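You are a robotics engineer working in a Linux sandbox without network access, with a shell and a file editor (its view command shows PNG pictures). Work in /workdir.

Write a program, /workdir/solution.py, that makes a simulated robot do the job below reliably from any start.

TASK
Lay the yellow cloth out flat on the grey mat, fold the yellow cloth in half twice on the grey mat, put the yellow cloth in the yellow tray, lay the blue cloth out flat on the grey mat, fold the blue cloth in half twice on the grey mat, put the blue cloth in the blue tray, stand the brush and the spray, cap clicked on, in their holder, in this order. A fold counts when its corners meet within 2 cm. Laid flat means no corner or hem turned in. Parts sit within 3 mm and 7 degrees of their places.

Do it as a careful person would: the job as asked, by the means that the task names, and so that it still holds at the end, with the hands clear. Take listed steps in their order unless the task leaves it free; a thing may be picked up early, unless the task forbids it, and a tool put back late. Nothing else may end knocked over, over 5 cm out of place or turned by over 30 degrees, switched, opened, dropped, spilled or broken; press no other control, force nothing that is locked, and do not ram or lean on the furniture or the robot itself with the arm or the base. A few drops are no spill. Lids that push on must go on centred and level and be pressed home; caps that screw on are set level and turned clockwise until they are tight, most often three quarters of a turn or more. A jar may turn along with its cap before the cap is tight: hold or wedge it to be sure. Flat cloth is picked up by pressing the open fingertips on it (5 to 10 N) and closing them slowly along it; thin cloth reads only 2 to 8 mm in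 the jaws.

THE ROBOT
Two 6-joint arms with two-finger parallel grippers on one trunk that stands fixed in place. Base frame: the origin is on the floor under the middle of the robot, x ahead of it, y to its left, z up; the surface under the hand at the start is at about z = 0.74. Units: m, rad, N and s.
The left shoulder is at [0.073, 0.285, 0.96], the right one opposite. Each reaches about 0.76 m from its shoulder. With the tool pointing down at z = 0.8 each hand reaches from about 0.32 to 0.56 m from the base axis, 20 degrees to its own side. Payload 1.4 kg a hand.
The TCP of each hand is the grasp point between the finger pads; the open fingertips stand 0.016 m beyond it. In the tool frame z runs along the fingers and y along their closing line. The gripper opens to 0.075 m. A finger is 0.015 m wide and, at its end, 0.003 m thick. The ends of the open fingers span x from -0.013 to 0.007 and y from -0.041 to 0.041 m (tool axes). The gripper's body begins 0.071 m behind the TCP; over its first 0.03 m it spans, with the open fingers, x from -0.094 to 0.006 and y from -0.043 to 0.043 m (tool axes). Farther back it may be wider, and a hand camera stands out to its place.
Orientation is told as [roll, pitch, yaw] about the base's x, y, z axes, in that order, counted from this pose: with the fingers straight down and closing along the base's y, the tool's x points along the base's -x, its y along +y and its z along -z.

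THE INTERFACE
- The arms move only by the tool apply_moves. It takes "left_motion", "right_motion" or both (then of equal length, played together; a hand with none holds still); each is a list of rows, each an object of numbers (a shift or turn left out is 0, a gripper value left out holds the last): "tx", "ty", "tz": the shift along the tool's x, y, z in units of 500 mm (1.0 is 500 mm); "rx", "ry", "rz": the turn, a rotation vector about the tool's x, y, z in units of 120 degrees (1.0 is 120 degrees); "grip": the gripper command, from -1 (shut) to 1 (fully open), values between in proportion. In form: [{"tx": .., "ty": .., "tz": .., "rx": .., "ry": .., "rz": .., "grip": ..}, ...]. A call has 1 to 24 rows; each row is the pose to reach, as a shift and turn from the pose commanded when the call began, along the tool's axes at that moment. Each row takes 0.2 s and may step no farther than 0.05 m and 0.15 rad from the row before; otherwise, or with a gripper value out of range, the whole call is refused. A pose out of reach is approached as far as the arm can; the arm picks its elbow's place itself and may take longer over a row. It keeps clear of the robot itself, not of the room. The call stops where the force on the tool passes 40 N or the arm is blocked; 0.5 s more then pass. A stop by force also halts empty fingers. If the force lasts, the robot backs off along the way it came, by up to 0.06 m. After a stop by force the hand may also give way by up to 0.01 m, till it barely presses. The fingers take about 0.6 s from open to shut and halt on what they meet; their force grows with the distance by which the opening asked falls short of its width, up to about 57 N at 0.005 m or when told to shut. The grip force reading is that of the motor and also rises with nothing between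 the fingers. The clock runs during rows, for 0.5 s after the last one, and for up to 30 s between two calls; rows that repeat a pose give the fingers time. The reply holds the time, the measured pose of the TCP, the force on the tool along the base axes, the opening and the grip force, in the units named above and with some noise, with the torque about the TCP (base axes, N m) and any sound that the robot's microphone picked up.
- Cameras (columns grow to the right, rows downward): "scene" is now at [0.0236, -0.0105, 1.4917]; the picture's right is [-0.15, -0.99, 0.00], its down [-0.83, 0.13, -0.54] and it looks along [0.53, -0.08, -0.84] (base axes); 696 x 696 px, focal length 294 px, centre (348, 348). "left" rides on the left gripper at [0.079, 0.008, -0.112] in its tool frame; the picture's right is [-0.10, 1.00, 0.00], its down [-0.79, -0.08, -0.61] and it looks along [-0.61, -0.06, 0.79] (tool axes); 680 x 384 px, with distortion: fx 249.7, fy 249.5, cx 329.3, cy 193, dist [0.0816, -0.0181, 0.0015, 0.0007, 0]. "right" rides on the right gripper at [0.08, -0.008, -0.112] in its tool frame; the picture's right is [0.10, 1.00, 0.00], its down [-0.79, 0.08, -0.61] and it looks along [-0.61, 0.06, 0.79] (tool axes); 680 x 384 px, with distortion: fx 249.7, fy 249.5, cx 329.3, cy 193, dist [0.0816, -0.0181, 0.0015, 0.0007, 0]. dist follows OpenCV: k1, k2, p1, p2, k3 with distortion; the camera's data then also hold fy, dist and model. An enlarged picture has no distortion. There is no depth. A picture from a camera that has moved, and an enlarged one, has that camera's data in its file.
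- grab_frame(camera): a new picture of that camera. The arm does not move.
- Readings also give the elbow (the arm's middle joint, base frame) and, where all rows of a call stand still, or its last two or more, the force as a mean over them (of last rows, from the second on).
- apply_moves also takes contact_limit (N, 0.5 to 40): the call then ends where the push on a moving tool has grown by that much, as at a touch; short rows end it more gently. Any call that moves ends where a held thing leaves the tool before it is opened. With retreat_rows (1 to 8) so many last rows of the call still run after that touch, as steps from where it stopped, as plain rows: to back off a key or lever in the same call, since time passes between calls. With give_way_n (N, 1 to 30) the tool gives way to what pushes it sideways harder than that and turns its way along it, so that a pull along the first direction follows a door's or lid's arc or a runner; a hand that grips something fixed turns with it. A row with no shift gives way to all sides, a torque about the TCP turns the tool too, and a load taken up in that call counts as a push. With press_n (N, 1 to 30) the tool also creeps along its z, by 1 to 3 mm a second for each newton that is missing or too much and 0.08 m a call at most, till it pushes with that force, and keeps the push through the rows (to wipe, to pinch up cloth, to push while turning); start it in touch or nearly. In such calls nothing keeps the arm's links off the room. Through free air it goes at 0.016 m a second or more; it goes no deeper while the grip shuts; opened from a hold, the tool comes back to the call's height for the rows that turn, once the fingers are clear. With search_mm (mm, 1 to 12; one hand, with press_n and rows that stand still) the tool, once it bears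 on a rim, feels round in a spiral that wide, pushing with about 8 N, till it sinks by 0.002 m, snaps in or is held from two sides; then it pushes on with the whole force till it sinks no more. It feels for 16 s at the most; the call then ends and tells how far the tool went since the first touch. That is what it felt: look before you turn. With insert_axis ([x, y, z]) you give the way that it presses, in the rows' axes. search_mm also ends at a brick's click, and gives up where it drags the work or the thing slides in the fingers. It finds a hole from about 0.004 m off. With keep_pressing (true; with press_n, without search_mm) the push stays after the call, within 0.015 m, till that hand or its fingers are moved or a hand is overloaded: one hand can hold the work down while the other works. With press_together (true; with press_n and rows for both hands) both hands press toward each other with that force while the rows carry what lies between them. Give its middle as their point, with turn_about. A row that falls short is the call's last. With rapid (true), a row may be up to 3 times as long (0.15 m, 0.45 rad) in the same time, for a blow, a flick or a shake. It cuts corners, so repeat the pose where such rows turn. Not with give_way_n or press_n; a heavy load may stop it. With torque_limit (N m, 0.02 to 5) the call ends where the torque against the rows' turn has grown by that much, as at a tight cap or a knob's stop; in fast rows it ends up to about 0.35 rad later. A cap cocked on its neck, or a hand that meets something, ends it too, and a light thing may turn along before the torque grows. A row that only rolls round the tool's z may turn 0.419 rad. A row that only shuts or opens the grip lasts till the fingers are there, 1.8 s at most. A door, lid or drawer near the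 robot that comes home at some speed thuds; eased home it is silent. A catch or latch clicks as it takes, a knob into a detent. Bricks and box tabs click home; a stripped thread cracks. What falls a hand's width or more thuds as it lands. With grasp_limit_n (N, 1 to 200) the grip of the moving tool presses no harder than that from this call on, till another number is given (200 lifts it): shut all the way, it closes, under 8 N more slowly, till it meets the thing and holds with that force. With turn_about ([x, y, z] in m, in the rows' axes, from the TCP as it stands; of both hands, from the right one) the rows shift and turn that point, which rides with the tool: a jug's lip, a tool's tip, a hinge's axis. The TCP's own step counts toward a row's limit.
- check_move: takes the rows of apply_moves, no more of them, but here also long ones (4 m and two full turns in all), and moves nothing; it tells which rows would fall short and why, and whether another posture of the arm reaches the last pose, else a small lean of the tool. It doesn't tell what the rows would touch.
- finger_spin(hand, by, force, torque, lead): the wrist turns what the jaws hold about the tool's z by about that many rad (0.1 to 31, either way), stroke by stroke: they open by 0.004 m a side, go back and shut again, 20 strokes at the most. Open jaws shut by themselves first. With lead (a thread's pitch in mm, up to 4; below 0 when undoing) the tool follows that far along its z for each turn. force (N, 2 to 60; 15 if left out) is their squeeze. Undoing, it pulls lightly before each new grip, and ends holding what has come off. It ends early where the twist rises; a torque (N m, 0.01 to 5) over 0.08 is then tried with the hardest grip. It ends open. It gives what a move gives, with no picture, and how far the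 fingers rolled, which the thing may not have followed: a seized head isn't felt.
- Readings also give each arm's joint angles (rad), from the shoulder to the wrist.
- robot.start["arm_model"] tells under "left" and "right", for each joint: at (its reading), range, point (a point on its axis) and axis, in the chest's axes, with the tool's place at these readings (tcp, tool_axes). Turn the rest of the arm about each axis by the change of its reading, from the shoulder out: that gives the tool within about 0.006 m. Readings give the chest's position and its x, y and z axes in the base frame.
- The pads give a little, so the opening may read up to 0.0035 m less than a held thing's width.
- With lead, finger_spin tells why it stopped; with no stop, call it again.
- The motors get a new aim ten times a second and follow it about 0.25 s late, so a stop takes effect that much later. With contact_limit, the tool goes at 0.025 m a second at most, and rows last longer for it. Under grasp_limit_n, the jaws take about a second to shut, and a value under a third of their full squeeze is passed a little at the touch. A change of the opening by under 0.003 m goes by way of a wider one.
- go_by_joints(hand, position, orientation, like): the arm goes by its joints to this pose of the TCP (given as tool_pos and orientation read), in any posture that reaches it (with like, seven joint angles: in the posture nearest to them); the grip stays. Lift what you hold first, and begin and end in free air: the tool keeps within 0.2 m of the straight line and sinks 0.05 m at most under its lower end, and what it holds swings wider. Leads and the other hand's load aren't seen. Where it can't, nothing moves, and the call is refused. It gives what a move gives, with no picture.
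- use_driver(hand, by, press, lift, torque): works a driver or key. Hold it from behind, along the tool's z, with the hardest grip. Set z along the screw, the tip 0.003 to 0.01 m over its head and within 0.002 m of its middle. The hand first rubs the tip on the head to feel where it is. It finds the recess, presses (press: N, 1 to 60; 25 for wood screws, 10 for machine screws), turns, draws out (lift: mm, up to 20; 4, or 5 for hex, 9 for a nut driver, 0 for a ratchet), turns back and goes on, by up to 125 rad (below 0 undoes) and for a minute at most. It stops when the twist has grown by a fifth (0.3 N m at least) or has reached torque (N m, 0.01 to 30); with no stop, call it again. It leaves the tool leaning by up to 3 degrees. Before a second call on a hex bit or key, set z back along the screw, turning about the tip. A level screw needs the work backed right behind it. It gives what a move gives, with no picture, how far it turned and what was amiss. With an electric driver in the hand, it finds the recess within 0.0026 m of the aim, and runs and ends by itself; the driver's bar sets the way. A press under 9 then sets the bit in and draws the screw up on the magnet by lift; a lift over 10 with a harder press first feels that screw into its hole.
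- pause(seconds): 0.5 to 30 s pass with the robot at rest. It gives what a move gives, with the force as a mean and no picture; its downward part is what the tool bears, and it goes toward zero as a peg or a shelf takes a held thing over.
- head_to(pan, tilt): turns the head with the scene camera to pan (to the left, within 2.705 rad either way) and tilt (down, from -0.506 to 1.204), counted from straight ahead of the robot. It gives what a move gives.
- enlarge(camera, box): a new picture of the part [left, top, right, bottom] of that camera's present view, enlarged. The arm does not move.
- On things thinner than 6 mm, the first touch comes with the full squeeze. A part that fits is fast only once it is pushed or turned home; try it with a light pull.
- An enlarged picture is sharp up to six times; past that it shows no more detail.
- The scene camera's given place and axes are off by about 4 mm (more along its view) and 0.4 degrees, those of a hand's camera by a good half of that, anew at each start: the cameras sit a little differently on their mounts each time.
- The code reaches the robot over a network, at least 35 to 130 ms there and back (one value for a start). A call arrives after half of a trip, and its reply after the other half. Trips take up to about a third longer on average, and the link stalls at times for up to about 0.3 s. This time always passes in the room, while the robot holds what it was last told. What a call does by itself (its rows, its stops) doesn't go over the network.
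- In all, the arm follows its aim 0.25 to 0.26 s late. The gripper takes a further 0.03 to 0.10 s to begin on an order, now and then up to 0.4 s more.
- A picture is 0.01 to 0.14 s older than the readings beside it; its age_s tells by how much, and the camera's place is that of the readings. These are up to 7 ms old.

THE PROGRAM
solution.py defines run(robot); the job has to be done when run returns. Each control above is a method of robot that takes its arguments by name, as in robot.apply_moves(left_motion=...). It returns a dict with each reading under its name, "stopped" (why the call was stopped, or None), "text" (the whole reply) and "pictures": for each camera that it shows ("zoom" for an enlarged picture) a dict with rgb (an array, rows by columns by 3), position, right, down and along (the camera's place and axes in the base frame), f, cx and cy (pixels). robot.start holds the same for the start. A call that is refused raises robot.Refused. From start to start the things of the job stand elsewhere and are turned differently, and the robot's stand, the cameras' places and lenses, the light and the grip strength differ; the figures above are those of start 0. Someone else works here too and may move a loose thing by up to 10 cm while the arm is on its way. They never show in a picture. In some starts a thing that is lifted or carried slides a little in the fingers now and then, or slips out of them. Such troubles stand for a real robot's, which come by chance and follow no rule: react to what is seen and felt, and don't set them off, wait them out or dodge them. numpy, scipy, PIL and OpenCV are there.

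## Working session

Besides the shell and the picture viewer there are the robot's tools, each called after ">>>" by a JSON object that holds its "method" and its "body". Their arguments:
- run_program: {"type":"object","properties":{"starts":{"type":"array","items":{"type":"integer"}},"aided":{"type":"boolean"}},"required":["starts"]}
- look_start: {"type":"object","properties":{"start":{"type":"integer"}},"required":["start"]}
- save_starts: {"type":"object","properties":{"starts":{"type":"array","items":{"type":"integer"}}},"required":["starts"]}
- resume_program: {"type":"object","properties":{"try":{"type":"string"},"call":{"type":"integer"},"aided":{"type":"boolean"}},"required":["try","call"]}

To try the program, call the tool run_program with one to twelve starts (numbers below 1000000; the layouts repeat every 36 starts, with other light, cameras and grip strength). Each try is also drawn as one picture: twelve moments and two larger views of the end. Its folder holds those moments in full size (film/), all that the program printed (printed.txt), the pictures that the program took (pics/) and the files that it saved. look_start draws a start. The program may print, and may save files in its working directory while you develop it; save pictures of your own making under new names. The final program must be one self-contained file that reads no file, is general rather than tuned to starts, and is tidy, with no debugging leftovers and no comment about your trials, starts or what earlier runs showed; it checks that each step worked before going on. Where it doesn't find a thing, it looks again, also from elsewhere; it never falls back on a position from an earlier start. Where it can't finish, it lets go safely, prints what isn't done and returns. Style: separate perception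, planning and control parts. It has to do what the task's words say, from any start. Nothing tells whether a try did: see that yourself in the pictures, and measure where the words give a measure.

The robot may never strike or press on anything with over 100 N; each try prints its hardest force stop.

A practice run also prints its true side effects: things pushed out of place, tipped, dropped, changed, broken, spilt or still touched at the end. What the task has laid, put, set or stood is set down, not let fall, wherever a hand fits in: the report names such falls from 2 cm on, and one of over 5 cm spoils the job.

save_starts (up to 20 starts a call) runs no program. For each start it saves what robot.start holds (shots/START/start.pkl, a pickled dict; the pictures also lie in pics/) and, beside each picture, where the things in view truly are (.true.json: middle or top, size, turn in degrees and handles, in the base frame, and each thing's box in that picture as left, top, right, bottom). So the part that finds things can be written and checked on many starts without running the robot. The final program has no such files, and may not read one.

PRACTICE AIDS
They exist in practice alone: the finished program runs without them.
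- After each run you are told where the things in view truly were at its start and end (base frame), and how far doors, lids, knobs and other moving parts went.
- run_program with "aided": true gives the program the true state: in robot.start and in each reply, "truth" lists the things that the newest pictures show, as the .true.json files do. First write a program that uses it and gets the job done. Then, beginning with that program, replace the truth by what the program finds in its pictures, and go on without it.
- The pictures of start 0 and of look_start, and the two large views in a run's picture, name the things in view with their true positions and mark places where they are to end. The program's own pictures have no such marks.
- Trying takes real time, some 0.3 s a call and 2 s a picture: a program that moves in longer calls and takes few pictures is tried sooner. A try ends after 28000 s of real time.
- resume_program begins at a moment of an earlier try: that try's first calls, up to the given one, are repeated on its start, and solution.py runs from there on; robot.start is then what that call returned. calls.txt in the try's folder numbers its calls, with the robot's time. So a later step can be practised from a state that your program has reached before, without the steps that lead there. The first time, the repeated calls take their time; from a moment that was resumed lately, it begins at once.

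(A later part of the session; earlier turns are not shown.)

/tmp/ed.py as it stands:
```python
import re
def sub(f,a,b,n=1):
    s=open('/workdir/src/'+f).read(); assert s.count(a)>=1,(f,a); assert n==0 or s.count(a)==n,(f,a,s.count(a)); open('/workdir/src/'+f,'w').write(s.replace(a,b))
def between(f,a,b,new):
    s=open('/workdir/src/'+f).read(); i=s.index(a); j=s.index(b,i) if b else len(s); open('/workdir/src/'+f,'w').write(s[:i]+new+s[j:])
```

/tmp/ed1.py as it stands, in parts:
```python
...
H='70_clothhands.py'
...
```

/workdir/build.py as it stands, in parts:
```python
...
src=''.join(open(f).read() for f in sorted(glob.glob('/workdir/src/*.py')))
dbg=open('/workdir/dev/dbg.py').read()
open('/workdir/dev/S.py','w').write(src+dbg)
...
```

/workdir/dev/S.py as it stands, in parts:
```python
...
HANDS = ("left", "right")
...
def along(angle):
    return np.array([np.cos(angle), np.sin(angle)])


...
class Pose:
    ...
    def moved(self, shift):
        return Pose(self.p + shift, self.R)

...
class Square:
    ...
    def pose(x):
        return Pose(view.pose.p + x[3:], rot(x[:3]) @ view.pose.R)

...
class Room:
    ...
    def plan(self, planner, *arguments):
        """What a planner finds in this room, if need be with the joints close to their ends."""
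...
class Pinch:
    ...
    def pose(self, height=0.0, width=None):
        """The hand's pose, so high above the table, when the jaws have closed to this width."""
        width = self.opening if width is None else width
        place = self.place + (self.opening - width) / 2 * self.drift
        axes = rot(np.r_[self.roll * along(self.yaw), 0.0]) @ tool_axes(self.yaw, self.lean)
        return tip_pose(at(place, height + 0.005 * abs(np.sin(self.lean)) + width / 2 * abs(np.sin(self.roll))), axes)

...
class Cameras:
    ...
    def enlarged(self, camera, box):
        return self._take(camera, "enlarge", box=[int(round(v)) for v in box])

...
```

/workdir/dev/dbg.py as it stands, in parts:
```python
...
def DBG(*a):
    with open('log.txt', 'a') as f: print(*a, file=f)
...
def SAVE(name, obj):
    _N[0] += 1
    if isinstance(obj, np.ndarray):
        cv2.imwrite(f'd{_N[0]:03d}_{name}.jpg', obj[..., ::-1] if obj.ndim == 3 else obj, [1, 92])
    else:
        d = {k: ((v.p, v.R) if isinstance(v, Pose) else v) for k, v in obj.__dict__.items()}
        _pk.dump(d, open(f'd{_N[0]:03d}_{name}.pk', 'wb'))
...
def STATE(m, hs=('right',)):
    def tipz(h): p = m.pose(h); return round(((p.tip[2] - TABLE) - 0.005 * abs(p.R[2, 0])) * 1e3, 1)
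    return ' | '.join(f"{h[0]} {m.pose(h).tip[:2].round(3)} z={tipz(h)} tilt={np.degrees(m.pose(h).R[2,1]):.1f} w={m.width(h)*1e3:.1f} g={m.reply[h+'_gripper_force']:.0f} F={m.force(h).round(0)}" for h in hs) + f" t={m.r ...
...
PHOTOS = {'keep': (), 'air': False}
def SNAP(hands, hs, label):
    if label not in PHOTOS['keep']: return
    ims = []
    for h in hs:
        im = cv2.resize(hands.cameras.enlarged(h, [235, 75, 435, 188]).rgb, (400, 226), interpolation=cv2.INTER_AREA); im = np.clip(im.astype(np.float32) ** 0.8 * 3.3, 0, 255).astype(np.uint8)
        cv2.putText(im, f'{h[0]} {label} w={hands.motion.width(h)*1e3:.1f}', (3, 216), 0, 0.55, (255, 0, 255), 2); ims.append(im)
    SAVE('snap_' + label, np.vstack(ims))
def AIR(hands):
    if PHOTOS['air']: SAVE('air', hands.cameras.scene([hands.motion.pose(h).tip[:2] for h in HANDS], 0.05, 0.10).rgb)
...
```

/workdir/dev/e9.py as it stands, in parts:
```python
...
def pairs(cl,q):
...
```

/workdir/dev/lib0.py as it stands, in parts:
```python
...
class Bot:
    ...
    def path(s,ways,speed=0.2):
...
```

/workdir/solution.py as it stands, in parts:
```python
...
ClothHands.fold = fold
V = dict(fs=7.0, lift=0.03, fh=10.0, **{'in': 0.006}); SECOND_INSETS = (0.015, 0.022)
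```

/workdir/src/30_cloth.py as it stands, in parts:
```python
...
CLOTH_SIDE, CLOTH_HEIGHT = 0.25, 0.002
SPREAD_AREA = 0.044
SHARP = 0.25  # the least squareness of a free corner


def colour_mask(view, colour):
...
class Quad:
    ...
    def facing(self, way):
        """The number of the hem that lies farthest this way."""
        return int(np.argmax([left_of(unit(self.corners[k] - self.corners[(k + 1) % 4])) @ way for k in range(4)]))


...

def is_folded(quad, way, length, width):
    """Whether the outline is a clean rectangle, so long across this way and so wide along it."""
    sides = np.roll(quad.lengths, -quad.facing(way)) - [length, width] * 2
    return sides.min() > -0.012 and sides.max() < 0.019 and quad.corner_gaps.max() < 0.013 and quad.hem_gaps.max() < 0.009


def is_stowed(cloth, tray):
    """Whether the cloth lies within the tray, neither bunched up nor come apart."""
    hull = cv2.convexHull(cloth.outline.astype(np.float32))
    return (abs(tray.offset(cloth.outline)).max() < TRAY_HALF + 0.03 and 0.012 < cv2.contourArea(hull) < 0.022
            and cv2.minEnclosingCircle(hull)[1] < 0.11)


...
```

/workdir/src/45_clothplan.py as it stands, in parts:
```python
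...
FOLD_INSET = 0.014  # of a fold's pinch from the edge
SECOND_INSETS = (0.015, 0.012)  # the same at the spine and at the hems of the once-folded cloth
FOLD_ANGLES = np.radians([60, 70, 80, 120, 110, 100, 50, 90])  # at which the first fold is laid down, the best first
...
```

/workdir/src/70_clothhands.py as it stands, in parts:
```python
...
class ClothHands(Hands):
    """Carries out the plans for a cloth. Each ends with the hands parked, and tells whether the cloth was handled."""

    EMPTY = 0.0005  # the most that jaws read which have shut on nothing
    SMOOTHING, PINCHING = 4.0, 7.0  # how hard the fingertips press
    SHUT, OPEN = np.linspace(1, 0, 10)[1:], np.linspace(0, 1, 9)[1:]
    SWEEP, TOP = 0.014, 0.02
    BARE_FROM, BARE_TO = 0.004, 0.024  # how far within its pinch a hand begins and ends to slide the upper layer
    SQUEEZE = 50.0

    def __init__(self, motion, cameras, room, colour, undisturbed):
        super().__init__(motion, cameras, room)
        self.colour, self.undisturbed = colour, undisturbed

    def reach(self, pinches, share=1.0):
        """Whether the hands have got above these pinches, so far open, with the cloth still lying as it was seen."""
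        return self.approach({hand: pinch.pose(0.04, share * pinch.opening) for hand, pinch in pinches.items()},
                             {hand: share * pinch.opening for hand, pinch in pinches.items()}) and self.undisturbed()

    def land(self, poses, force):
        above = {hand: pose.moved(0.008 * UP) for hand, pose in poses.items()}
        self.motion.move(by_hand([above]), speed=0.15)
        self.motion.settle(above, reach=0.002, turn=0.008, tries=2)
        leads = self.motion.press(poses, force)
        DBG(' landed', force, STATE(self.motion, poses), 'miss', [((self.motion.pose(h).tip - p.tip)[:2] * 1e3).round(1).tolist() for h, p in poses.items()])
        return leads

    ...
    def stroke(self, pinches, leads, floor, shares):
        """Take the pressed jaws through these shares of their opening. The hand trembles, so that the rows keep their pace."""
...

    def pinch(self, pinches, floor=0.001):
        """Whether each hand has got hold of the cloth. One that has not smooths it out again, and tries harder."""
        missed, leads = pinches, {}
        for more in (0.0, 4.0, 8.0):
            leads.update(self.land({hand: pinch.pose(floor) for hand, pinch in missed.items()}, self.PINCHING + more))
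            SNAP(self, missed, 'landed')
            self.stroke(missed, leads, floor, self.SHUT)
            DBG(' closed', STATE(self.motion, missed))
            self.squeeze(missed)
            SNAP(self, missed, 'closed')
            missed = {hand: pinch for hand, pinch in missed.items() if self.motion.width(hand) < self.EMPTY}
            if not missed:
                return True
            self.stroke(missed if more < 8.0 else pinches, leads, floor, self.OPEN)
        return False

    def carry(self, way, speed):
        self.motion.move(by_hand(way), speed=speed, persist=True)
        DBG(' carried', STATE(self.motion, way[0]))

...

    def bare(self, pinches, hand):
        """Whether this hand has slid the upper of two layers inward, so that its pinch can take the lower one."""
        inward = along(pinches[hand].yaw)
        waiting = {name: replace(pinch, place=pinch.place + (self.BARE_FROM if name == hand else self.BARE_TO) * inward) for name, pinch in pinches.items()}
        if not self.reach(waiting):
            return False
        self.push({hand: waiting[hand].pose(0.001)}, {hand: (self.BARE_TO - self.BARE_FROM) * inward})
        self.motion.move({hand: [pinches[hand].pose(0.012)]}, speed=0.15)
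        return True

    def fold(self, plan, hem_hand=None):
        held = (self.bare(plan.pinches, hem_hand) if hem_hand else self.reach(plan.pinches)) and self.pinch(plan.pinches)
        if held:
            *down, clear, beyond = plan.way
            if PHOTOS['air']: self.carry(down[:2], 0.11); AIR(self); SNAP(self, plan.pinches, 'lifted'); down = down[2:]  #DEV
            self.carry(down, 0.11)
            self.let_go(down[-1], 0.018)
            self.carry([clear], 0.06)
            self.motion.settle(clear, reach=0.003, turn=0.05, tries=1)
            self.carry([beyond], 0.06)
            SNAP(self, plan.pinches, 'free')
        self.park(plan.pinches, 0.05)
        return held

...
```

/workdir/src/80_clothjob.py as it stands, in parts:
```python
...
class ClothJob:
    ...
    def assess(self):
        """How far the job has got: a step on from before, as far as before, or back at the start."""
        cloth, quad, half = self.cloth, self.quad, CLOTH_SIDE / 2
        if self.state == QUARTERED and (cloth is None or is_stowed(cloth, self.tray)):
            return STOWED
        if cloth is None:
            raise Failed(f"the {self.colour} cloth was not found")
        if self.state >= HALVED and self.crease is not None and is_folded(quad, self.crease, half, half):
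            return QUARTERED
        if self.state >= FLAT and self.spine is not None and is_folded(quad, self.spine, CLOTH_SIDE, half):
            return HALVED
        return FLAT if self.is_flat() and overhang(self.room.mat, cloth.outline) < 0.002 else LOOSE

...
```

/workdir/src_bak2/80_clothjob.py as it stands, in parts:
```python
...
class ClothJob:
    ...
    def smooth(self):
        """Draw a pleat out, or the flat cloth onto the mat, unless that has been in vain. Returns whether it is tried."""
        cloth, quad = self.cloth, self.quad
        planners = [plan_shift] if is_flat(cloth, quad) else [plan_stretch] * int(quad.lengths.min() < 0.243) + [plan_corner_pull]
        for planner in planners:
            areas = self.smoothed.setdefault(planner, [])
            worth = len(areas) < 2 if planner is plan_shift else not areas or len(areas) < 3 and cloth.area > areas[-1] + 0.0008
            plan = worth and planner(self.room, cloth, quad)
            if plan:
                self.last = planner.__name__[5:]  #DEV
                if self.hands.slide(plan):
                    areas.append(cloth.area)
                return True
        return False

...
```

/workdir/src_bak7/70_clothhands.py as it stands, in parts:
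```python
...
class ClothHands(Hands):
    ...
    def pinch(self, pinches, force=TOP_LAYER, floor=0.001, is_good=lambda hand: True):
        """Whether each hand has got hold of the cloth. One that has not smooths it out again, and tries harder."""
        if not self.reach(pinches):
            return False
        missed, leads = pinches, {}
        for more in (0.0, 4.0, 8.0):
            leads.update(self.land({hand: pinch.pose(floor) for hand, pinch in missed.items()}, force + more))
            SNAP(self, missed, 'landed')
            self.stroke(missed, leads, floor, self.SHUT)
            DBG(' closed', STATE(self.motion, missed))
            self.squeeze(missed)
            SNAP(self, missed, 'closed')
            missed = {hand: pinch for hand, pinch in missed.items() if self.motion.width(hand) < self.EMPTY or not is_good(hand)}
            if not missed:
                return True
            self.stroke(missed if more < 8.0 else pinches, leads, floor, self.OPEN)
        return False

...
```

```bash
cd /workdir && cat src/75_itemhand.py src/85_itemjob.py src/47_itemplan.py
```

```text
# ----------------------------------------------------------------------------
# Control: taking and setting down round things
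# ----------------------------------------------------------------------------

class ItemHand(Hands):
    """Works with one hand, and takes the last millimetres from that hand's camera."""

    NUDGES = 0.0014 * np.array([0, 0, 1, -1, 0, 2, -2, 1, -1, 0])  # along the camera's view, in which it is the least sure
    HOVER, RUN_UP = 0.004, 0.014

    def pose(self):
        return self.motion.pose(ITEM_HAND)

    def move(self, *poses, **options):
        return self.motion.move({ITEM_HAND: poses}, **options)

    def settle(self, pose, reach):
        self.motion.settle({ITEM_HAND: pose}, reach=reach, turn=0.01, tries=2)

    def grips(self, kind):
        return abs(self.motion.width(ITEM_HAND) - 2 * kind.radius) < 0.006

    def sight(self, body, reach=0.015):
        """The thing as the hand's camera sees it near where it is thought to be, or None; and the picture."""
        view = self.cameras.close_up(ITEM_HAND, body.box(0.01))
        level = body.foot[2] - TABLE if body.stands else 0.0
        seen = find_body(view, body.kind, level=level, lying=not body.stands, near=(body.middle, reach), least=0.45)
        if seen and seen.axis @ body.axis < 0:
            seen = Body(seen.kind, 2 * seen.middle - seen.foot, -seen.axis)
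        SIGHT(self, view, body, seen)  #DEV
        return seen, view

    def take(self, body, plan):
        """Grasp the thing. Returns it in the tool's axes, or None with the hand drawn back."""
        opening = 2 * body.kind.radius + JAW_PLAY
        seen = self.approach({ITEM_HAND: plan.before}, {ITEM_HAND: opening}) and (body if plan.blind else self.sight(body)[0])
        if not seen:
            return None
        shift = seen.middle - body.middle
        if not self.move(plan.before.moved(shift), plan.grasp.moved(shift), speed=0.1):
            seen = seen if plan.blind else self.sight(seen, 0.006)[0] or seen
            self.settle(plan.grasp.moved(seen.middle - body.middle), 0.0015)
            held = in_hand(seen, self.pose())
            self.motion.grip({ITEM_HAND: 2 * body.kind.radius + 0.005})
            self.motion.grip({ITEM_HAND: 0.0}, grasp_limit_n=FREE_GRIP)
            DBG(' took', body.kind.name, (held.foot * 1e3).round(1), held.axis.round(3), STATE(self.motion))
            if self.grips(body.kind):
                return Body(body.kind, held.foot * [1, 0, 1], unit(held.axis * [1, 0, 1]))
            self.motion.grip({ITEM_HAND: opening})
        self.move(plan.before.moved(shift), speed=0.1)
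        return None

    def look_at_held(self, held):
        """The held thing where the camera sees its foot now."""
        body = carried(held, self.pose())
        view = self.cameras.close_up(ITEM_HAND, body.box(0.01))
        foot = fit_ring(view, own_mask(view, body), body.foot, held.kind.radius)
        SIGHT(self, view, body, None if foot is None else replace(body, foot=foot), 'held')  #DEV
        return held if foot is None else in_hand(replace(body, foot=foot), self.pose())

    def lower(self, held, end, rim):
        """Come down to just over the rim, again and again till the foot is true to this pose, and go on down to it."""
        goal, aim = carried(held, end).foot, np.zeros(3)
        hover = end.moved((TABLE + rim + self.HOVER - goal[2]) * UP)
        for _ in range(4):
            self.move(hover.moved(aim + self.RUN_UP * UP), hover.moved(aim), speed=0.05)
            miss = goal - carried(held, self.pose()).foot
            DBG('  hover', (miss * 1e3).round(1), STATE(self.motion))
            if norm(miss[:2]) < 0.0007 or self.pose().p[2] > hover.p[2] + 0.005:
                break
            aim += miss * [0.9, 0.9, 0]
        self.move(self.pose().moved((miss[2] - 0.002) * UP), speed=0.03, leads={ITEM_HAND: self.motion.lead(ITEM_HAND)})
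        DBG('  down', ((goal - carried(held, self.pose()).foot) * 1e3).round(1), STATE(self.motion), TRUTH(self, carried(held, self.pose())))

    def set_in(self, held, plan, find_place):
        """Whether the held thing has been lowered onto its seat; where it catches, it is lifted and aimed anew."""
        seat, above = plan.seat, plan.way[-1]
        if not seat.is_narrow:
            self.move(placing(held, seat.foot - 0.002 * UP, above.R), speed=0.04)
            return self.grips(held.kind)
        for nudge in self.NUDGES:
            if not self.grips(held.kind):
                return False
            held, place = self.look_at_held(held), find_place()
            if place is None:
                return False
            end = placing(held, at(place + nudge * unit(above.R[:2, 0]), seat.floor), above.R)
            self.lower(held, end, seat.rim)
            AFTER_DOWN(self, held, find_place)  #DEV
            if self.pose().p[2] - end.p[2] < 0.55 * (seat.rim - seat.floor):
                return self.grips(held.kind)
            self.move(self.pose().moved((seat.entry - seat.rim) * UP / 2), end.moved((seat.entry - seat.floor) * UP), speed=0.06)
        return False

    def click(self, force):
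        """Press straight down, harder if need be, till it is heard to snap home."""
        arm, start, pose = self.motion.arms[ITEM_HAND], self.motion.command[ITEM_HAND], self.pose()
        for push in (force, 1.5 * force):
            self.motion.play({ITEM_HAND: [(start.led(arm.give(pose, -share * push * UP)), 0.0) for share in (0.4, 0.7, 1.0, 1.0, 0.5, 0.1)]})
            DBG('  pushed', push, ((self.pose().p - pose.p) * 1e3).round(1), STATE(self.motion))
            if re.search("heard:.*(snap|click)", self.motion.reply["text"]):
                return True
        return False

    def release(self, kind, after):
        """Take the load off the thing, open, and draw the fingers clear."""
        self.motion.play({ITEM_HAND: [(self.motion.reading(ITEM_HAND), 0.0)]})
        now = self.pose()
        self.motion.grip({ITEM_HAND: 2 * kind.radius + JAW_PLAY}, 2)
        DBG('  released', ((self.pose().p - now.p) * 1e3).round(1), STATE(self.motion))
        self.move(now.moved(after), speed=0.1)

    def transfer(self, body, plan, find_place=None):
        """Take the thing to its seat, or else back to where it was. Returns whether it is home."""
        held, home, rise = self.take(body, plan), False, 0.0
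        if held:
            start = self.pose()
            self.move(*plan.way, speed=0.15)
            DBG(' carried', STATE(self.motion))
            if self.grips(body.kind) and self.set_in(held, plan, find_place):
                home = not plan.seat.force or self.click(plan.seat.force)
                self.release(body.kind, plan.after)
            elif self.grips(body.kind):
                self.move(*plan.way[::-1], start.moved(0.01 * UP), speed=0.15)
                self.move(start.moved(-0.002 * UP), speed=0.04)
                self.release(body.kind, plan.before.p - plan.grasp.p)
            else:
                self.motion.grip({ITEM_HAND: 2 * body.kind.radius + JAW_PLAY})
                rise = 0.07
        self.park([ITEM_HAND], rise)
        return home

# ----------------------------------------------------------------------------
# The job: brush, cap and spray
# ----------------------------------------------------------------------------

class ItemJob:
    """Stands the brush and the capped spray in their holder."""

    ATTEMPTS = 6

    def __init__(self, motion, cameras, room):
        self.cameras, self.room, self.hand = cameras, room, ItemHand(motion, cameras, room)
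        self.holder, self.bodies, self.view = None, {}, None
        self.misses = Counter()  # how often in a row a thing has not been got home
        self.clicked = False

    def locate(self, view, kind):
        """The thing in its socket or on the spray, or else standing or lying on the table; or None."""
        if self.holder and kind in SOCKETS and stands_in(view, kind, socket_place(self.holder, kind)):
            return Body(kind, socket_seat(self.holder, kind).foot, UP)
        hidden, guesses = np.zeros(view.rgb.shape[:2], np.uint8), [(False, 0.8), (True, 0.8), (False, 0.55), (True, 0.6)]
        if kind is CAP:
            worn = SPRAY in self.bodies and cap_on(view, self.bodies[SPRAY])
            if worn:
                return worn
            for body in self.bodies.values():
                hidden |= hull_mask(view, body.box(0.0))
            guesses = [(False, 0.75), (True, 0.8)]
        if self.misses[kind] % 3 == 2:
            guesses.insert(0, (True, 0.75))
        return next(filter(None, (find_body(view, kind, hidden, lying=lying, least=least) for lying, least in guesses)), None)

    def note(self, view):
        """Enter the holder and the things that this picture shows, unless they are known already."""
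        self.holder = self.holder or find_holder(view)
        for kind in (BRUSH, SPRAY, CAP):
            body = kind not in self.bodies and self.locate(view, kind)
            if body:
                self.bodies[kind] = body

    def look(self):
        """Find what the scene camera shows, and keep the arms clear of it from now on."""
        self.view = self.cameras.scene(self.room.mat.place([[-0.22, -0.1], [0.22, -0.1], [-0.22, -0.64], [0.2, -0.64]]))
        self.bodies = {}
        self.note(self.view)
        self.enter()
        SAVE('items', self.view)
        DBG('look', {k.name: TRUTH(self.hand, b) for k, b in self.bodies.items()}, NOW(self.hand.motion))

    def enter(self):
        things = {kind.name: body.balls() for kind, body in self.bodies.items()}
        things["clutter"] = clutter_balls(self.view, self.room.mat, self.bodies.values())
        things["holder"] = holder_balls(self.holder) if self.holder else []
        for name in (BRUSH.name, SPRAY.name, CAP.name, "clutter", "holder"):
            self.room.things.pop(name, None)
        self.room.things.update({name: balls for name, balls in things.items() if len(balls)})

    def find(self, *kinds):
        """Look for these things and the holder: from the head, then with the arm aside, then from the hand."""
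        self.look()
        for x, y, yaw in ((-0.12, -0.12, 0.5), (-0.1, -0.3, -0.6), (-0.12, -0.48, 0.2)):
            if self.holder and all(kind in self.bodies for kind in kinds):
                break
            point = np.maximum(at(self.room.mat.place([x, y]), 0.26), [0.3, -1.0, 0.0])
            hold = reachable_hold(self.room, ITEM_HAND, point, yaw)
            if hold and self.hand.approach({ITEM_HAND: hold.pose()}, {ITEM_HAND: FULL_OPENING}):
                self.note(self.cameras.scene(self.room.mat.place([0.0, -0.37]), 0.3))
                self.note(self.cameras.whole(ITEM_HAND))
                self.enter()
            self.hand.park([ITEM_HAND])
        missing = [kind.name for kind in kinds if kind not in self.bodies] + ["holder"] * (not self.holder)
        if missing:
            raise Failed("not found: " + ", ".join(missing))
        return [self.bodies[kind] for kind in kinds]

    def socket_seen(self, kind):
        corners = self.holder.place(SQUARE * (HOLDER_HALF + 0.01))
        view = self.cameras.close_up(ITEM_HAND, [at(corner) for corner in corners])
        holder = find_holder(view, self.holder)
        SAVE('holder', view)
        DBG('  holder', holder and (((holder.middle - self.holder.middle) * 1e3).round(1), round(np.degrees(holder.yaw), 1)))
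        return socket_place(holder or self.holder, kind)

    def collar_seen(self):
        spray, view = self.hand.sight(self.bodies[SPRAY])
        DBG('  collar', spray and ((collar_place(view, spray) - spray.foot[:2]) * 1e3).round(1))
        return spray and collar_place(view, spray)

    def make_room(self, body):
        """Set the thing aside, or else the nearest other one that is not home."""
        free = [other for other in self.bodies.values() if other.foot[2] < TABLE + 0.001 or not other.stands]
        for other in sorted(free, key=lambda other: (self.misses[other.kind], norm(other.foot - body.foot))):
            plan = plan_setting_aside(self.room, other, self.bodies.values())
            if plan:
                DBG(' aside', other.kind.name, plan.seat.foot, plan.blind)
                self.hand.transfer(other, plan)
                return
        raise Failed(f"the hand has no way to the {body.kind.name}")

    def bring(self, body, seat, find_place):
        """Take the thing to its seat, or make room for that. Returns whether it is home."""
        plan = plan_transfer(self.room, body, seat)
        home = bool(plan) and self.hand.transfer(body, plan, find_place)
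        if not plan:
            self.make_room(body)
        self.misses[body.kind] = 0 if home else self.misses[body.kind] + 1
        return home

    def stand_in_holder(self, kind):
        for attempts_left in range(self.ATTEMPTS, -1, -1):
            body, = self.find(kind)
            if body.stands and norm(body.foot[:2] - socket_place(self.holder, kind)) < 0.003:
                return
            if attempts_left:
                self.bring(body, socket_seat(self.holder, kind), lambda: self.socket_seen(kind))
        raise Failed(f"the {kind.name} does not stand in the holder")

    def put_cap_on(self):
        for attempts_left in range(self.ATTEMPTS, -1, -1):
            spray, cap = self.find(SPRAY, CAP)
            if self.clicked and norm(cap.foot - spray.foot) < COLLAR_TOP + 0.001 and cap.foot[2] > spray.foot[2] + 0.05:
                return
            if attempts_left and spray.stands:
                self.clicked = self.bring(cap, cap_seat(spray), self.collar_seen)
            elif attempts_left:
                self.make_room(spray)
        raise Failed("the cap is not clicked on the spray")



# ----------------------------------------------------------------------------
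# Planning: moving the brush, the spray and its cap
# ----------------------------------------------------------------------------

ITEM_HAND, ITEM_GAP, JAW_PLAY = "right", 0.004, 0.022
STEEPEST = -0.35  # the lean below which the hand's camera sees a standing thing only from its top


@dataclass
class Seat:
    """Where a thing's foot is to stand; heights are above the table."""
    foot: np.ndarray
    rim: float  # where it catches if it is off its place
    entry: float  # from where it goes straight down
    on: tuple = ()  # the name of the thing that it goes onto
    force: float = 0.0  # that presses it home

    @property
    def floor(self):
        return self.foot[2] - TABLE

    @property
    def is_narrow(self):
        return self.rim > self.floor


def socket_seat(holder, kind):
    return Seat(at(socket_place(holder, kind), HOLDER_FLOOR), HOLDER_RIM, HOLDER_RIM + 0.015)


def cap_seat(spray):
    base = spray.foot[2] - TABLE
    return Seat(spray.foot + CAP_SEAT * UP, base + COLLAR_TOP, base + NOZZLE_TOP + 0.014, (SPRAY.name,), 20.0)


@dataclass
class Transfer:
    """How the hand takes a round thing and brings it upright over its place."""
    before: Pose
    grasp: Pose
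    way: list
    after: np.ndarray  # the shift by which the hand leaves
    seat: Seat
    blind: bool  # whether the hand's camera may not know the thing from there


def holder_balls(holder):
    return np.vstack([[[*at(socket_place(holder, kind) + radius * along(angle), HOLDER_RIM - 0.002), 0.001]
                       for angle in np.arange(0, 2 * np.pi, 0.5)] for kind, (_, radius) in SOCKETS.items()])


def in_hand(body, pose):
    """The thing in the tool's axes."""
    return Body(body.kind, pose.R.T @ (body.foot - pose.p), pose.R.T @ body.axis)


def carried(held, pose):
    return Body(held.kind, pose.p + pose.R @ held.foot, pose.R @ held.axis)


def placing(held, foot, axes):
    """The pose, turned nearly like axes, at which the held thing stands upright with its foot there."""
    axes = rot(np.cross(axes @ held.axis, UP)) @ axes
    return Pose(foot - axes @ held.foot, axes)


def grasps(room, body):
    """Poses that take the thing across its axis, with their costs and the hand's lean once the thing stands."""
    middle = body.foot + body.kind.grip_height * body.axis
    if body.stands:
        bearing = azimuth(room, ITEM_HAND, middle)
        return [(0.1 * turn ** 2 + 2 * (lean - 0.2) ** 2, Pose(middle, tool_axes(bearing + turn, lean)), lean)
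                for turn in np.arange(-1.8, 1.9, 0.3) for lean in np.arange(-0.6, 0.9, 0.1)]
    return [(abs(lean - 0.8), Pose(at(middle, 0.02), tool_axes(heading(way * body.axis), -way * lean)), way * (np.pi / 2 - lean))
            for way in (1, -1) for lean in np.arange(0.3, 1.2, 0.1)]


def tightness(room, kind, poses, ignore):
    """A cost for the hand's nearness to things and to its joints' ends at these poses; None if it cannot be there."""
    margin = min(room.arms[ITEM_HAND].margin(pose) for pose in poses)
    if margin < 0.08:
        return None
    gap = min(room.gap(ITEM_HAND, pose, 2 * kind.radius + JAW_PLAY, ignore) for pose in poses)
    return None if gap < ITEM_GAP else 60 * max(0.0, 0.018 - gap) + 2 * max(0.0, 0.2 - margin)


def leaving(room, kind, pose, ignore):
    """The cheapest shift that takes the open fingers clear of the thing they are around, and its cost; or None."""
    options = []
    for share in (1.0, 0.5, 0.0):
        shift = unit(UP - share * (UP + pose.R[:, 2])) * (kind.height - kind.grip_height + 0.03)
        cost = tightness(room, kind, [pose, pose.moved(shift / 2), pose.moved(shift)], ignore)
        options += [] if cost is None else [(cost + 0.1 * (1 - share), shift)]
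    return min(options, key=lambda option: option[0], default=None)


def carrying(room, held, grasp, above, ignore):
    """The lowest way from the grasp to the pose above the place that keeps hand and thing clear; or None."""
    others = np.vstack([balls for name, balls in room.things.items() if name != held.kind.name])
    for height in np.arange(0.035, 0.14, 0.02):
        rises = [max(0.0, TABLE + height - carried(held, pose).foot[2]) for pose in (grasp, above)]
        ends = [room.raised(ITEM_HAND, pose, rise * UP, least=ITEM_GAP, ignore=ignore) for pose, rise in zip((grasp, above), rises)]
        if not all(ends):
            return None
        for bulge in (0.0, 0.04, 0.08):
            outward = np.r_[bulge * along(azimuth(room, ITEM_HAND, (grasp.p + above.p) / 2)), 0.0]
            way = [ends[0].towards(ends[1], share).moved(4 * share * (1 - share) * outward) for share in np.linspace(0, 1, 9)]
            if all(clearance(carried(held, pose).balls(), others) > 0.002 for pose in way[1:-1]) and \
                    room.allows(ITEM_HAND, *way[1:-1], least=0.008, opening=2 * held.kind.radius, ignore=ignore[:1]):
                return way[::2] + [above]
    return None


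def plan_transfer(room, body, seat):
    """Take the thing and stand it on its seat; or None."""
    kind, ignore, entry = body.kind, (body.kind.name, *seat.on), (seat.entry - seat.floor) * UP
    bearing, options, plans = azimuth(room, ITEM_HAND, seat.foot), [], []
    for cost, grasp, lean in grasps(room, body):
        before = (lean > STEEPEST or not seat.is_narrow) and leaving(room, kind, grasp, ignore)
        options += [(cost + before[0], grasp, before[1], lean)] if before else []
    for cost, grasp, before, lean in sorted(options, key=lambda option: option[0])[:25]:
        if len(plans) >= 3:
            break
        held, ends = in_hand(body, grasp), []
        for turn in np.arange(-1.8, 1.9, 0.3):
            end = placing(held, seat.foot, tool_axes(bearing + turn, lean))
            swing = norm(rot_vector(end.R @ grasp.R.T))
            above = tightness(room, kind, [end.moved(entry)], ignore) if swing < 2.8 else None
            after = above is not None and leaving(room, kind, end, ignore)
            ends += [(after[0] + above + 0.1 * turn ** 2 + 0.1 * swing, end, after[1])] if after else []
        for more, end, after in sorted(ends, key=lambda option: option[0])[:3]:
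            way = carrying(room, held, grasp, end.moved(entry), ignore)
            if way and all(room.way_in({ITEM_HAND: pose}) is not None for pose in (grasp.moved(before), end.moved(after))):
                plans.append((cost + more, Transfer(grasp.moved(before), grasp, way, after, seat, body.stands and lean < STEEPEST)))
                break
    return min(plans, key=lambda plan: plan[0])[1] if plans else None


def plan_setting_aside(room, body, others):
    """Stand the thing on the free table beside the mat, where the hand has room; or None."""
    places = [room.mat.place([x, y]) for y in (-0.21, -0.29) for x in (-0.01, -0.06, -0.11)]
    places += [room.mat.place([x, -0.1]) for x in (0.0, -0.08)] * (body.kind is not CAP)
    plans = (plan_transfer(room, body, Seat(at(place), 0.0, 0.03)) for place in places
             if place[0] > 0.31 and all(norm(other.foot[:2] - place) > 0.075 for other in others))
    return next(filter(None, plans), None)
```

```bash
cd /workdir && cat src/35_items.py
```

```text
# ----------------------------------------------------------------------------
# Perception: brush, spray, cap and holder
# ----------------------------------------------------------------------------

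@dataclass(frozen=True)
class Kind:
    """A round thing, known by the cylinder of one colour that makes its foot."""
    name: str
    colour: str
    radius: float
    coloured: float  # how far up that cylinder goes
    height: float
    grip_height: float


BRUSH = Kind("brush", "brown", 0.011, 0.048, 0.094, 0.043)
SPRAY = Kind("spray", "teal", 0.016, 0.062, 0.095, 0.047)
CAP = Kind("cap", "black", 0.0114, 0.028, 0.028, 0.022)
CAP_SEAT, COLLAR_FOOT, COLLAR_TOP, NOZZLE_TOP = 0.066, 0.0678, 0.078, 0.092  # heights on the spray
COLLAR_RADIUS = 0.0092
HOLDER_HALF, HOLDER_FLOOR, HOLDER_RIM = np.array([0.065, 0.027]), 0.003, 0.022
SOCKETS = {BRUSH: (0.025, 0.016), SPRAY: (-0.0235, 0.021)}  # place along the holder, outer radius


@dataclass
class Body:
    kind: Kind
    foot: np.ndarray
    axis: np.ndarray

    @property
    def stands(self):
        return self.axis[2] > 0.9

    @property
    def middle(self):
        """Of its coloured cylinder."""
        return self.foot + self.axis * self.kind.coloured / 2

    def balls(self):
        radius = self.kind.radius + 0.003
        return np.array([[*(self.foot + z * self.axis), radius]
                         for z in np.linspace(radius / 2, self.kind.height - radius / 2, int(self.kind.height / 0.01))])

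    def box(self, margin=0.003):
        return (self.balls()[:, None, :3] + (self.kind.radius + margin) * np.vstack([np.eye(3), -np.eye(3)])).reshape(-1, 3)


def item_mask(view, colour):
    """Where the picture has this colour, told by its ratio to the table's."""
    rgb = cv2.GaussianBlur(view.rgb, (0, 0), 0.7)
    plain = rgb[::3, ::3][saturation(rgb[::3, ::3]) < 0.25]
    table = np.median(plain[brightness(plain) >= 0.7 * np.percentile(brightness(plain), 97)], axis=0)
    hue, tint, light = np.moveaxis(cv2.cvtColor((rgb / table).astype(np.float32), cv2.COLOR_RGB2HSV), -1, 0)
    return {"brown": (abs(hue - 28) < 13) & (tint > 0.2) & (light > 0.18) & (light < 0.85),
            "teal": (abs(hue - 174) < 18) & (tint > 0.16) & (light > 0.18),
            "red": (abs(wrap(hue - 2, 360)) < 13) & (tint > 0.35) & (light > 0.12),
            "black": (light < 0.46) & (tint * light < 0.05)}[colour].astype(np.uint8)


def picked(image, pixels, outside=0.0):
    return ndimage.map_coordinates(image, np.moveaxis(pixels, -1, 0)[::-1], order=1, cval=outside, output=float)


def own_mask(view, body):
    """Where the picture has the thing's colour; a black thing is told from its shadow by its own darkness."""
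    mask = item_mask(view, body.kind.colour)
    if body.kind.colour == "black":
        grey = cv2.GaussianBlur(view.rgb, (0, 0), 0.7).max(-1)
        mask &= grey < 1.5 * np.median(picked(grey, view.project(np.linspace(body.foot, body.middle, 9))))
    return mask


def silhouette(kind, feet, axis, eye, grow=0.0):
    """For each place of the foot, points on the coloured cylinder's outline as it is seen from eye."""
    sight = eye - feet - axis * kind.coloured / 2
    rise = (sight @ axis)[..., None]
    front = (sight - rise * axis) * np.sign(rise)
    front /= np.linalg.norm(front, axis=-1, keepdims=True)
    marks = [(angle, -grow) for angle in np.linspace(-1.3, 1.3, 9)]
    marks += [(side * np.pi / 2, share * kind.coloured) for side in (-1, 1) for share in np.linspace(0.1, 0.9, 6)]
    if kind.coloured == kind.height:
        marks += [(np.pi + angle, kind.coloured + grow) for angle in np.linspace(-1.3, 1.3, 9)]
    angles, heights = np.array(marks).T[..., None]
    radial = np.cos(angles) * front[..., None, :] + np.sin(angles) * np.cross(axis, front)[..., None, :]
    return feet[..., None, :] + heights * axis + (kind.radius + grow) * radial


def likeness(view, mask, kind, feet, axis):
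    """Near 1 where the mask fills the thing's outline and ends there."""
    inside, outside = (picked(mask, view.project(silhouette(kind, feet, axis, view.pose.p, grow))).mean(-1)
                       for grow in (-0.0025, 0.002))
    return inside - outside


def find_body(view, kind, hidden=None, level=0.0, lying=False, near=None, least=0.62):
    """The thing as it stands on this level, or as it lies there; or None."""
    mask = item_mask(view, kind.colour)
    mask = mask if hidden is None else mask * (hidden == 0)
    rows, columns = np.nonzero(mask[::3, ::3] * (view.rays(np.moveaxis(np.indices(mask.shape)[::-1, ::3, ::3], 0, -1))[..., 2] < -0.2))
    if len(rows) < 5:
        return None
    middles = view.on_level(3 * np.c_[columns, rows], level + (kind.radius if lying else kind.coloured / 2))
    middles = np.unique(np.round(middles / 0.002), axis=0)[:, :2] * 0.002
    if near is not None:
        middles = middles[np.linalg.norm(middles - near[0][:2], axis=1) < near[1]]
    middles = np.c_[middles, np.full(len(middles), TABLE + level + (kind.radius if lying else kind.coloured / 2))]
    best = (least, None)
    for axis in [np.r_[along(angle), 0.0] for angle in np.radians(np.arange(0, 360, 10))] if lying else [UP]:
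        feet = middles - axis * kind.coloured / 2
        scores = likeness(view, mask, kind, feet, axis)
        if len(scores) and scores.max() > best[0]:
            best = (scores.max(), Body(kind, feet[scores.argmax()], axis))
    body = best[1] and refine_body(view, mask & own_mask(view, best[1]), best[1])
    return headed(view, body) if body and lying else body


def headed(view, body):
    """A lying thing, turned end for end if that puts its head where the picture is busier."""
    light = np.log(cv2.GaussianBlur(view.rgb, (0, 0), 1.0).max(-1) + 12.0)
    busy, across = np.hypot(*np.gradient(light)), np.cross(UP, body.axis) * body.kind.radius
    ends = body, Body(body.kind, 2 * body.middle - body.foot, -body.axis)
    return max(ends, key=lambda end: picked(busy, view.project([
        end.foot + way * end.axis + share * across for way in np.linspace(0.75, 1.0, 9) * body.kind.height
        for share in np.linspace(-1.2, 1.2, 13)])).mean())


def fit_outline(view, mask, outline, reaches):
    """Change three numbers till outline(numbers, grow) runs along the edges that bound the mask.

    Returns the numbers, and which points of the outline have found such an edge.
    """
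    light, x = np.log(cv2.GaussianBlur(view.rgb, (0, 0), 1.0).astype(np.float32) + 12), np.zeros(3)
    for reach in reaches:
        pixels = np.array([view.project(outline(x, grow)) for grow in np.linspace(-reach, reach, 31)])
        bounds = (picked(mask, pixels[0]) > 0.5) & (picked(mask, pixels[-1], 1.0) < 0.5)
        step = np.linalg.norm([np.gradient(picked(light[..., k], pixels), axis=0) for k in range(3)], axis=0)
        step *= ndimage.maximum_filter1d(abs(np.gradient(picked(mask, pixels), axis=0)), 11, axis=0) > 0
        weight = np.clip(step - 0.6 * step.max(0), 0, None)[..., None] + 1e-12
        edges, across = (weight * pixels).sum(0) / weight.sum(0), pixels[-1] - pixels[0]
        across *= 2000 * reach / (across ** 2).sum(1, keepdims=True)

        def gaps(x):
            return np.r_[((view.project(outline(x, 0.0)) - edges) * across).sum(1) * bounds, x / 20]

        x = least_squares(gaps, x, loss="cauchy", f_scale=250 * reach).x
    return x, bounds & (abs(gaps(x)[:-3]) < 0.8)


def refine_body(view, mask, body):
    def shifted(x):
        return Body(body.kind, body.foot + [x[0] / 1000, x[1] / 1000, 0.0], rot([0, 0, x[2] / 30]) @ body.axis)

    def outline(x, grow):
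        return silhouette(body.kind, shifted(x).foot, shifted(x).axis, view.pose.p, grow)

    return shifted(fit_outline(view, mask, outline, (0.004, 0.002))[0])


def fit_ring(view, mask, middle, radius):
    """The middle of the level ring near this one whose front arc bounds the mask; or None."""
    arc = np.c_[along(heading(view.pose.p - middle) + np.linspace(-1.4, 1.4, 21)).T, np.zeros(21)]
    x, found = fit_outline(view, mask, lambda x, grow: middle + x * [1, 1, 0] / 1000 + (radius + grow) * arc, (0.005, 0.002))
    return middle + x * [1, 1, 0] / 1000 if found.sum() >= 7 else None


def collar_place(view, spray):
    """Where the spray's collar stands, which the cap must go over."""
    middle = fit_ring(view, 1 - item_mask(view, SPRAY.colour), spray.foot + COLLAR_FOOT * UP, COLLAR_RADIUS)
    return (spray.foot if middle is None else middle)[:2]


def holder_outline(holder, eye, grow=0.0):
    """Points on the plate's outline as it is seen from eye."""
    corners, points = holder.place(SQUARE * HOLDER_HALF), []
    for a, b in zip(corners, np.roll(corners, -1, 0)):
        edge = unit(b - a)
        height = 0.0 if left_of(edge) @ (eye[:2] - a) < 0 else HOLDER_FLOOR
        points += [at(a + way * edge - grow * left_of(edge), height) for way in np.linspace(0.007, norm(b - a) - 0.007, 20)]
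    return np.array(points)


def socket_place(holder, kind):
    return holder.place([SOCKETS[kind][0], 0.0])


def find_holder(view, guess=None):
    """The red plate, with its x toward the small socket; or None."""
    mask, reaches = item_mask(view, "red"), (0.005, 0.002)
    if guess is None:
        count, labels, stats, _ = cv2.connectedComponentsWithStats(mask)
        if count < 2:
            return None
        pixels = np.argwhere(labels == 1 + stats[1:, cv2.CC_STAT_AREA].argmax())[:, ::-1]
        places = view.on_level(pixels, HOLDER_FLOOR)[:, :2]
        middle = (np.percentile(places, 2, axis=0) + np.percentile(places, 98, axis=0)) / 2
        guess = Square(middle, wrap(heading(np.linalg.eigh(np.cov(places.T))[1][:, 1]), np.pi))
        reaches = (0.018, 0.01) + reaches

    def shifted(x):
        return Square(guess.middle + x[:2] / 1000, guess.yaw + x[2] / 60)

    x, found = fit_outline(view, mask, lambda x, grow: holder_outline(shifted(x), view.pose.p, grow), reaches)
    return shifted(x) if found.reshape(2, 2, -1).sum((0, 2)).min() >= 6 and found.sum() >= 20 else None


def stands_in(view, kind, place):
    """Whether the thing's colour shows upright over the rim of the socket at this place."""
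    mask, side = item_mask(view, kind.colour), left_of(unit(place - view.pose.p[:2]))
    inside, outside = (picked(mask, view.project([at(place + way * reach * side, z) for way in (-1, 1)
                                                  for z in np.linspace(0.022, 0.036, 5)])).mean()
                       for reach in (kind.radius - 0.007, kind.radius + 0.006))
    return inside - outside > 0.45


def cap_on(view, spray):
    """The cap, if the spray wears it: on its seat, or caught on the collar."""
    front = np.r_[unit(view.pose.p[:2] - spray.foot[:2]), 0.0] * CAP.radius
    black = [picked(item_mask(view, CAP.colour), view.project(spray.foot + front + np.outer(heights, spray.axis))).mean() > 0.6
             for heights in (np.linspace(0.084, 0.094, 6), np.linspace(0.07, 0.075, 6))]
    return Body(CAP, spray.foot + (CAP_SEAT if black[1] else COLLAR_TOP) * spray.axis, spray.axis) if black[0] else None


def clutter_balls(view, mat, known):
    """Low balls for whatever dark thing lies on the table beyond the trays, besides the known ones."""
    mask = item_mask(view, "black")
    for body in known:
        mask &= 1 - hull_mask(view, body.box(0.006))
    grid = Grid(view.on_level(np.array(mask.shape[::-1]) / 2), 0.3, 0.008)
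    points = grid.points(0.01)[view.sample(cv2.erode(mask, np.ones((7, 7), np.uint8)), grid.points(0.01)) > 0]
    points = points[points[:, 1] < mat.middle[1] - 0.44]
    return np.c_[points, np.full(len(points), 0.008)]
```

```bash
cd /workdir && python3 - <<'EOF'
import sys; sys.path.insert(0,'dev')
from ed import *
sub('45_clothplan.py', "SECOND_INSETS = (0.015, 0.012)", "SECOND_INSETS = (0.015, 0.022)")
sub('70_clothhands.py', '''    BARE_FROM, BARE_TO = 0.004, 0.024  # how far within its pinch a hand begins and ends to slide the upper layer
''', '''    RIDGE = 0.03  # how high one hand lifts a folded cloth for the other to pinch it whole
''')
sub('70_clothhands.py', '''    def pinch(self, pinches, floor=0.001):''', '''    def pinch(self, pinches, floor=0.001, force=PINCHING):''')
sub('70_clothhands.py', "self.PINCHING + more))", "force + more))")
s=open('src/70_clothhands.py').read()
a=s.index("    def bare(self"); b=s.index("        if held:\n            *down, clear")
s=s[:a]+'''    def pinch_doubled(self, pinches, hem_hand):
        """Whether the hands hold a once-folded cloth. Lifting its spine first raises both layers for the hand at the hems."""
        (hand, spine), = ((hand, pinch) for hand, pinch in pinches.items() if hand != hem_hand)
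        if not self.pinch({hand: spine}):
            return False
        self.carry([{hand: spine.pose(self.RIDGE).moved(np.r_[0.006 * along(spine.yaw), 0.0])}], 0.1)
        if self.pinch({hem_hand: pinches[hem_hand]}, force=self.PINCHING + 3.0):
            return True
        self.carry([{hand: spine.pose(0.008)}], 0.1)
        self.stroke({hand: spine}, self.land({hand: spine.pose(0.001)}, self.SMOOTHING), 0.001, self.OPEN)
        return False

    def fold(self, plan, hem_hand=None):
        held = self.reach(plan.pinches) and (self.pinch_doubled(plan.pinches, hem_hand) if hem_hand else self.pinch(plan.pinches))
'''+s[b:]
s=s.replace('''            if PHOTOS['air']: self.carry(down[:2], 0.11); AIR(self); SNAP(self, plan.pinches, 'lifted'); down = down[2:]  #DEV
''','''            if hem_hand: self.carry([{h: p.pose(0.045) for h, p in plan.pinches.items()}], 0.11); ARCH(self, hem_hand); down = down[1:]  #DEV
''')
open('src/70_clothhands.py','w').write(s)

s=open('src/30_cloth.py').read()
a=s.index("def is_folded(quad"); b=s.index("def is_stowed")
s=s[:a]+'''def is_halved(quad, spine):
    """Whether the outline is so near to half the cloth's, with its fold this way, that the corners meet in pairs."""
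    sides = np.roll(quad.lengths, -quad.facing(spine)) - [CLOTH_SIDE, CLOTH_SIDE / 2] * 2
    scatter = np.hypot(2 * (sides[1::2].max() - BULGE / 2), max(0.0, sides[2] - 2 * BULGE))
    return sides.min() > -0.012 and scatter < SCATTER and quad.corner_gaps.max() < 0.013 and quad.hem_gaps.max() < 0.009


def is_quartered(quad, spine, crease):
    """Whether the outline is so near to a quarter of the cloth's, with its folds these ways, that all corners meet."""
    hems, tails = quad.lengths[[quad.facing(-spine), quad.facing(-crease)]] - CLOTH_SIDE / 2 - BULGE
    scatter = np.hypot(2 * max(0.0, hems), max(0.0, tails))
    return (0.113 < quad.lengths.min() and quad.lengths.max() < 0.15 and scatter < SCATTER and quad.hem_gaps.max() < 0.011
            and quad.corner_gaps.max() < 0.02 and quad.corner_gaps[np.argmin(quad.corners @ (spine + crease))] < 0.012)


'''+s[b:]
s=s.replace("SPREAD_AREA = 0.044\n", "SPREAD_AREA = 0.044\nBULGE = 0.004  # by which a well-folded cloth looks larger than it is\nSCATTER = 0.018  # the most by which the corners of a fold may lie apart\n")
open('src/30_cloth.py','w').write(s)
sub('80_clothjob.py', "cloth, quad, half = self.cloth, self.quad, CLOTH_SIDE / 2", "cloth, quad = self.cloth, self.quad")
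sub('80_clothjob.py', "is_folded(quad, self.crease, half, half)", "is_quartered(quad, self.spine, self.crease)")
sub('80_clothjob.py', "is_folded(quad, self.spine, CLOTH_SIDE, half)", "is_halved(quad, self.spine)")
open('dev/dbg.py','a').write('''
def ARCH(H, h):
    v = H.cameras.enlarged(h, (170, 20, 510, 212)); SAVE('arch', v); SAVE('arch', v.rgb[::-1, ::-1].copy()); DBG(' arch', STATE(H.motion, HANDS))
''')
EOF
grep -n "FAILED\|KNOCKED\|STEP OK" runs/049_*/log.txt | cut -c1-120
```

```text
runs/049_start11/log.txt:22:STEP OK [#64 t=74.3 real=163]
runs/049_start11/log.txt:54:FAILED the cap is not clicked on the spray
runs/049_start11/log.txt:56:FAILED the hand has no way to the spray
runs/049_start11/log.txt:165:FAILED time
runs/049_start13/log.txt:11:KNOCKED spray [#50 t=64.2 real=116]
runs/049_start13/log.txt:25:STEP OK [#76 t=90.9 real=176]
runs/049_start13/log.txt:48:FAILED the cap is not clicked on the spray
runs/049_start13/log.txt:71:FAILED the spray does not stand in the holder
runs/049_start13/log.txt:161:FAILED time
runs/049_start16/log.txt:20:STEP OK [#63 t=77.4 real=156]
runs/049_start16/log.txt:37:STEP OK [#87 t=104.4 real=216]
runs/049_start16/log.txt:53:STEP OK [#114 t=135.6 real=280]
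runs/049_start16/log.txt:162:FAILED time
runs/049_start18/log.txt:20:STEP OK [#62 t=71.8 real=150]
runs/049_start18/log.txt:37:FAILED the cap is not clicked on the spray
runs/049_start18/log.txt:52:STEP OK [#133 t=170.2 real=358]
runs/049_start18/log.txt:166:FAILED time
runs/049_start2/log.txt:11:KNOCKED brush [#52 t=64.7 real=113]
runs/049_start2/log.txt:34:FAILED the brush does not stand in the holder
runs/049_start2/log.txt:60:STEP OK [#136 t=171.9 real=367]
runs/049_start2/log.txt:74:STEP OK [#162 t=201.8 real=427]
runs/049_start2/log.txt:160:FAILED time
runs/049_start21/log.txt:19:STEP OK [#61 t=70.8 real=146]
runs/049_start21/log.txt:36:STEP OK [#87 t=98.8 real=211]
runs/049_start21/log.txt:49:STEP OK [#110 t=121.1 real=265]
runs/049_start21/log.txt:171:FAILED time
runs/049_start27/log.txt:11:KNOCKED cap [#50 t=66.7 real=122]
runs/049_start27/log.txt:38:STEP OK [#97 t=111.4 real=229]
runs/049_start27/log.txt:137:FAILED the cap is not clicked on the spray
runs/049_start27/log.txt:153:STEP OK [#275 t=283.0 real=596]
runs/049_start27/log.txt:218:FAILED time
runs/049_start28/log.txt:19:STEP OK [#62 t=73.3 real=144]
runs/049_start28/log.txt:71:FAILED the cap is not clicked on the spray
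runs/049_start28/log.txt:84:STEP OK [#166 t=184.1 real=390]
runs/049_start28/log.txt:193:FAILED time
runs/049_start31/log.txt:11:KNOCKED brush [#48 t=59.7 real=113]
runs/049_start31/log.txt:39:STEP OK [#105 t=135.6 real=269]
runs/049_start31/log.txt:58:STEP OK [#133 t=165.6 real=335]
runs/049_start31/log.txt:72:STEP OK [#159 t=191.8 real=390]
runs/049_start31/log.txt:170:FAILED time
runs/049_start32/log.txt:22:STEP OK [#64 t=78.7 real=163]
runs/049_start32/log.txt:41:STEP OK [#92 t=110.3 real=242]
runs/049_start32/log.txt:56:STEP OK [#117 t=138.3 real=302]
runs/049_start32/log.txt:182:FAILED time
runs/049_start35/log.txt:105:FAILED time
runs/049_start35/log.txt:119:STEP OK [#239 t=359.0 real=1104]
runs/049_start35/log.txt:138:STEP OK [#265 t=386.0 real=1162]
runs/049_start35/log.txt:151:STEP OK [#289 t=409.8 real=1216]
runs/049_start5/log.txt:115:FAILED time
runs/049_start5/log.txt:129:STEP OK [#242 t=363.1 real=1357]
runs/049_start5/log.txt:151:STEP OK [#277 t=410.5 real=1447]
runs/049_start5/log.txt:167:STEP OK [#305 t=439.0 real=1502]
```

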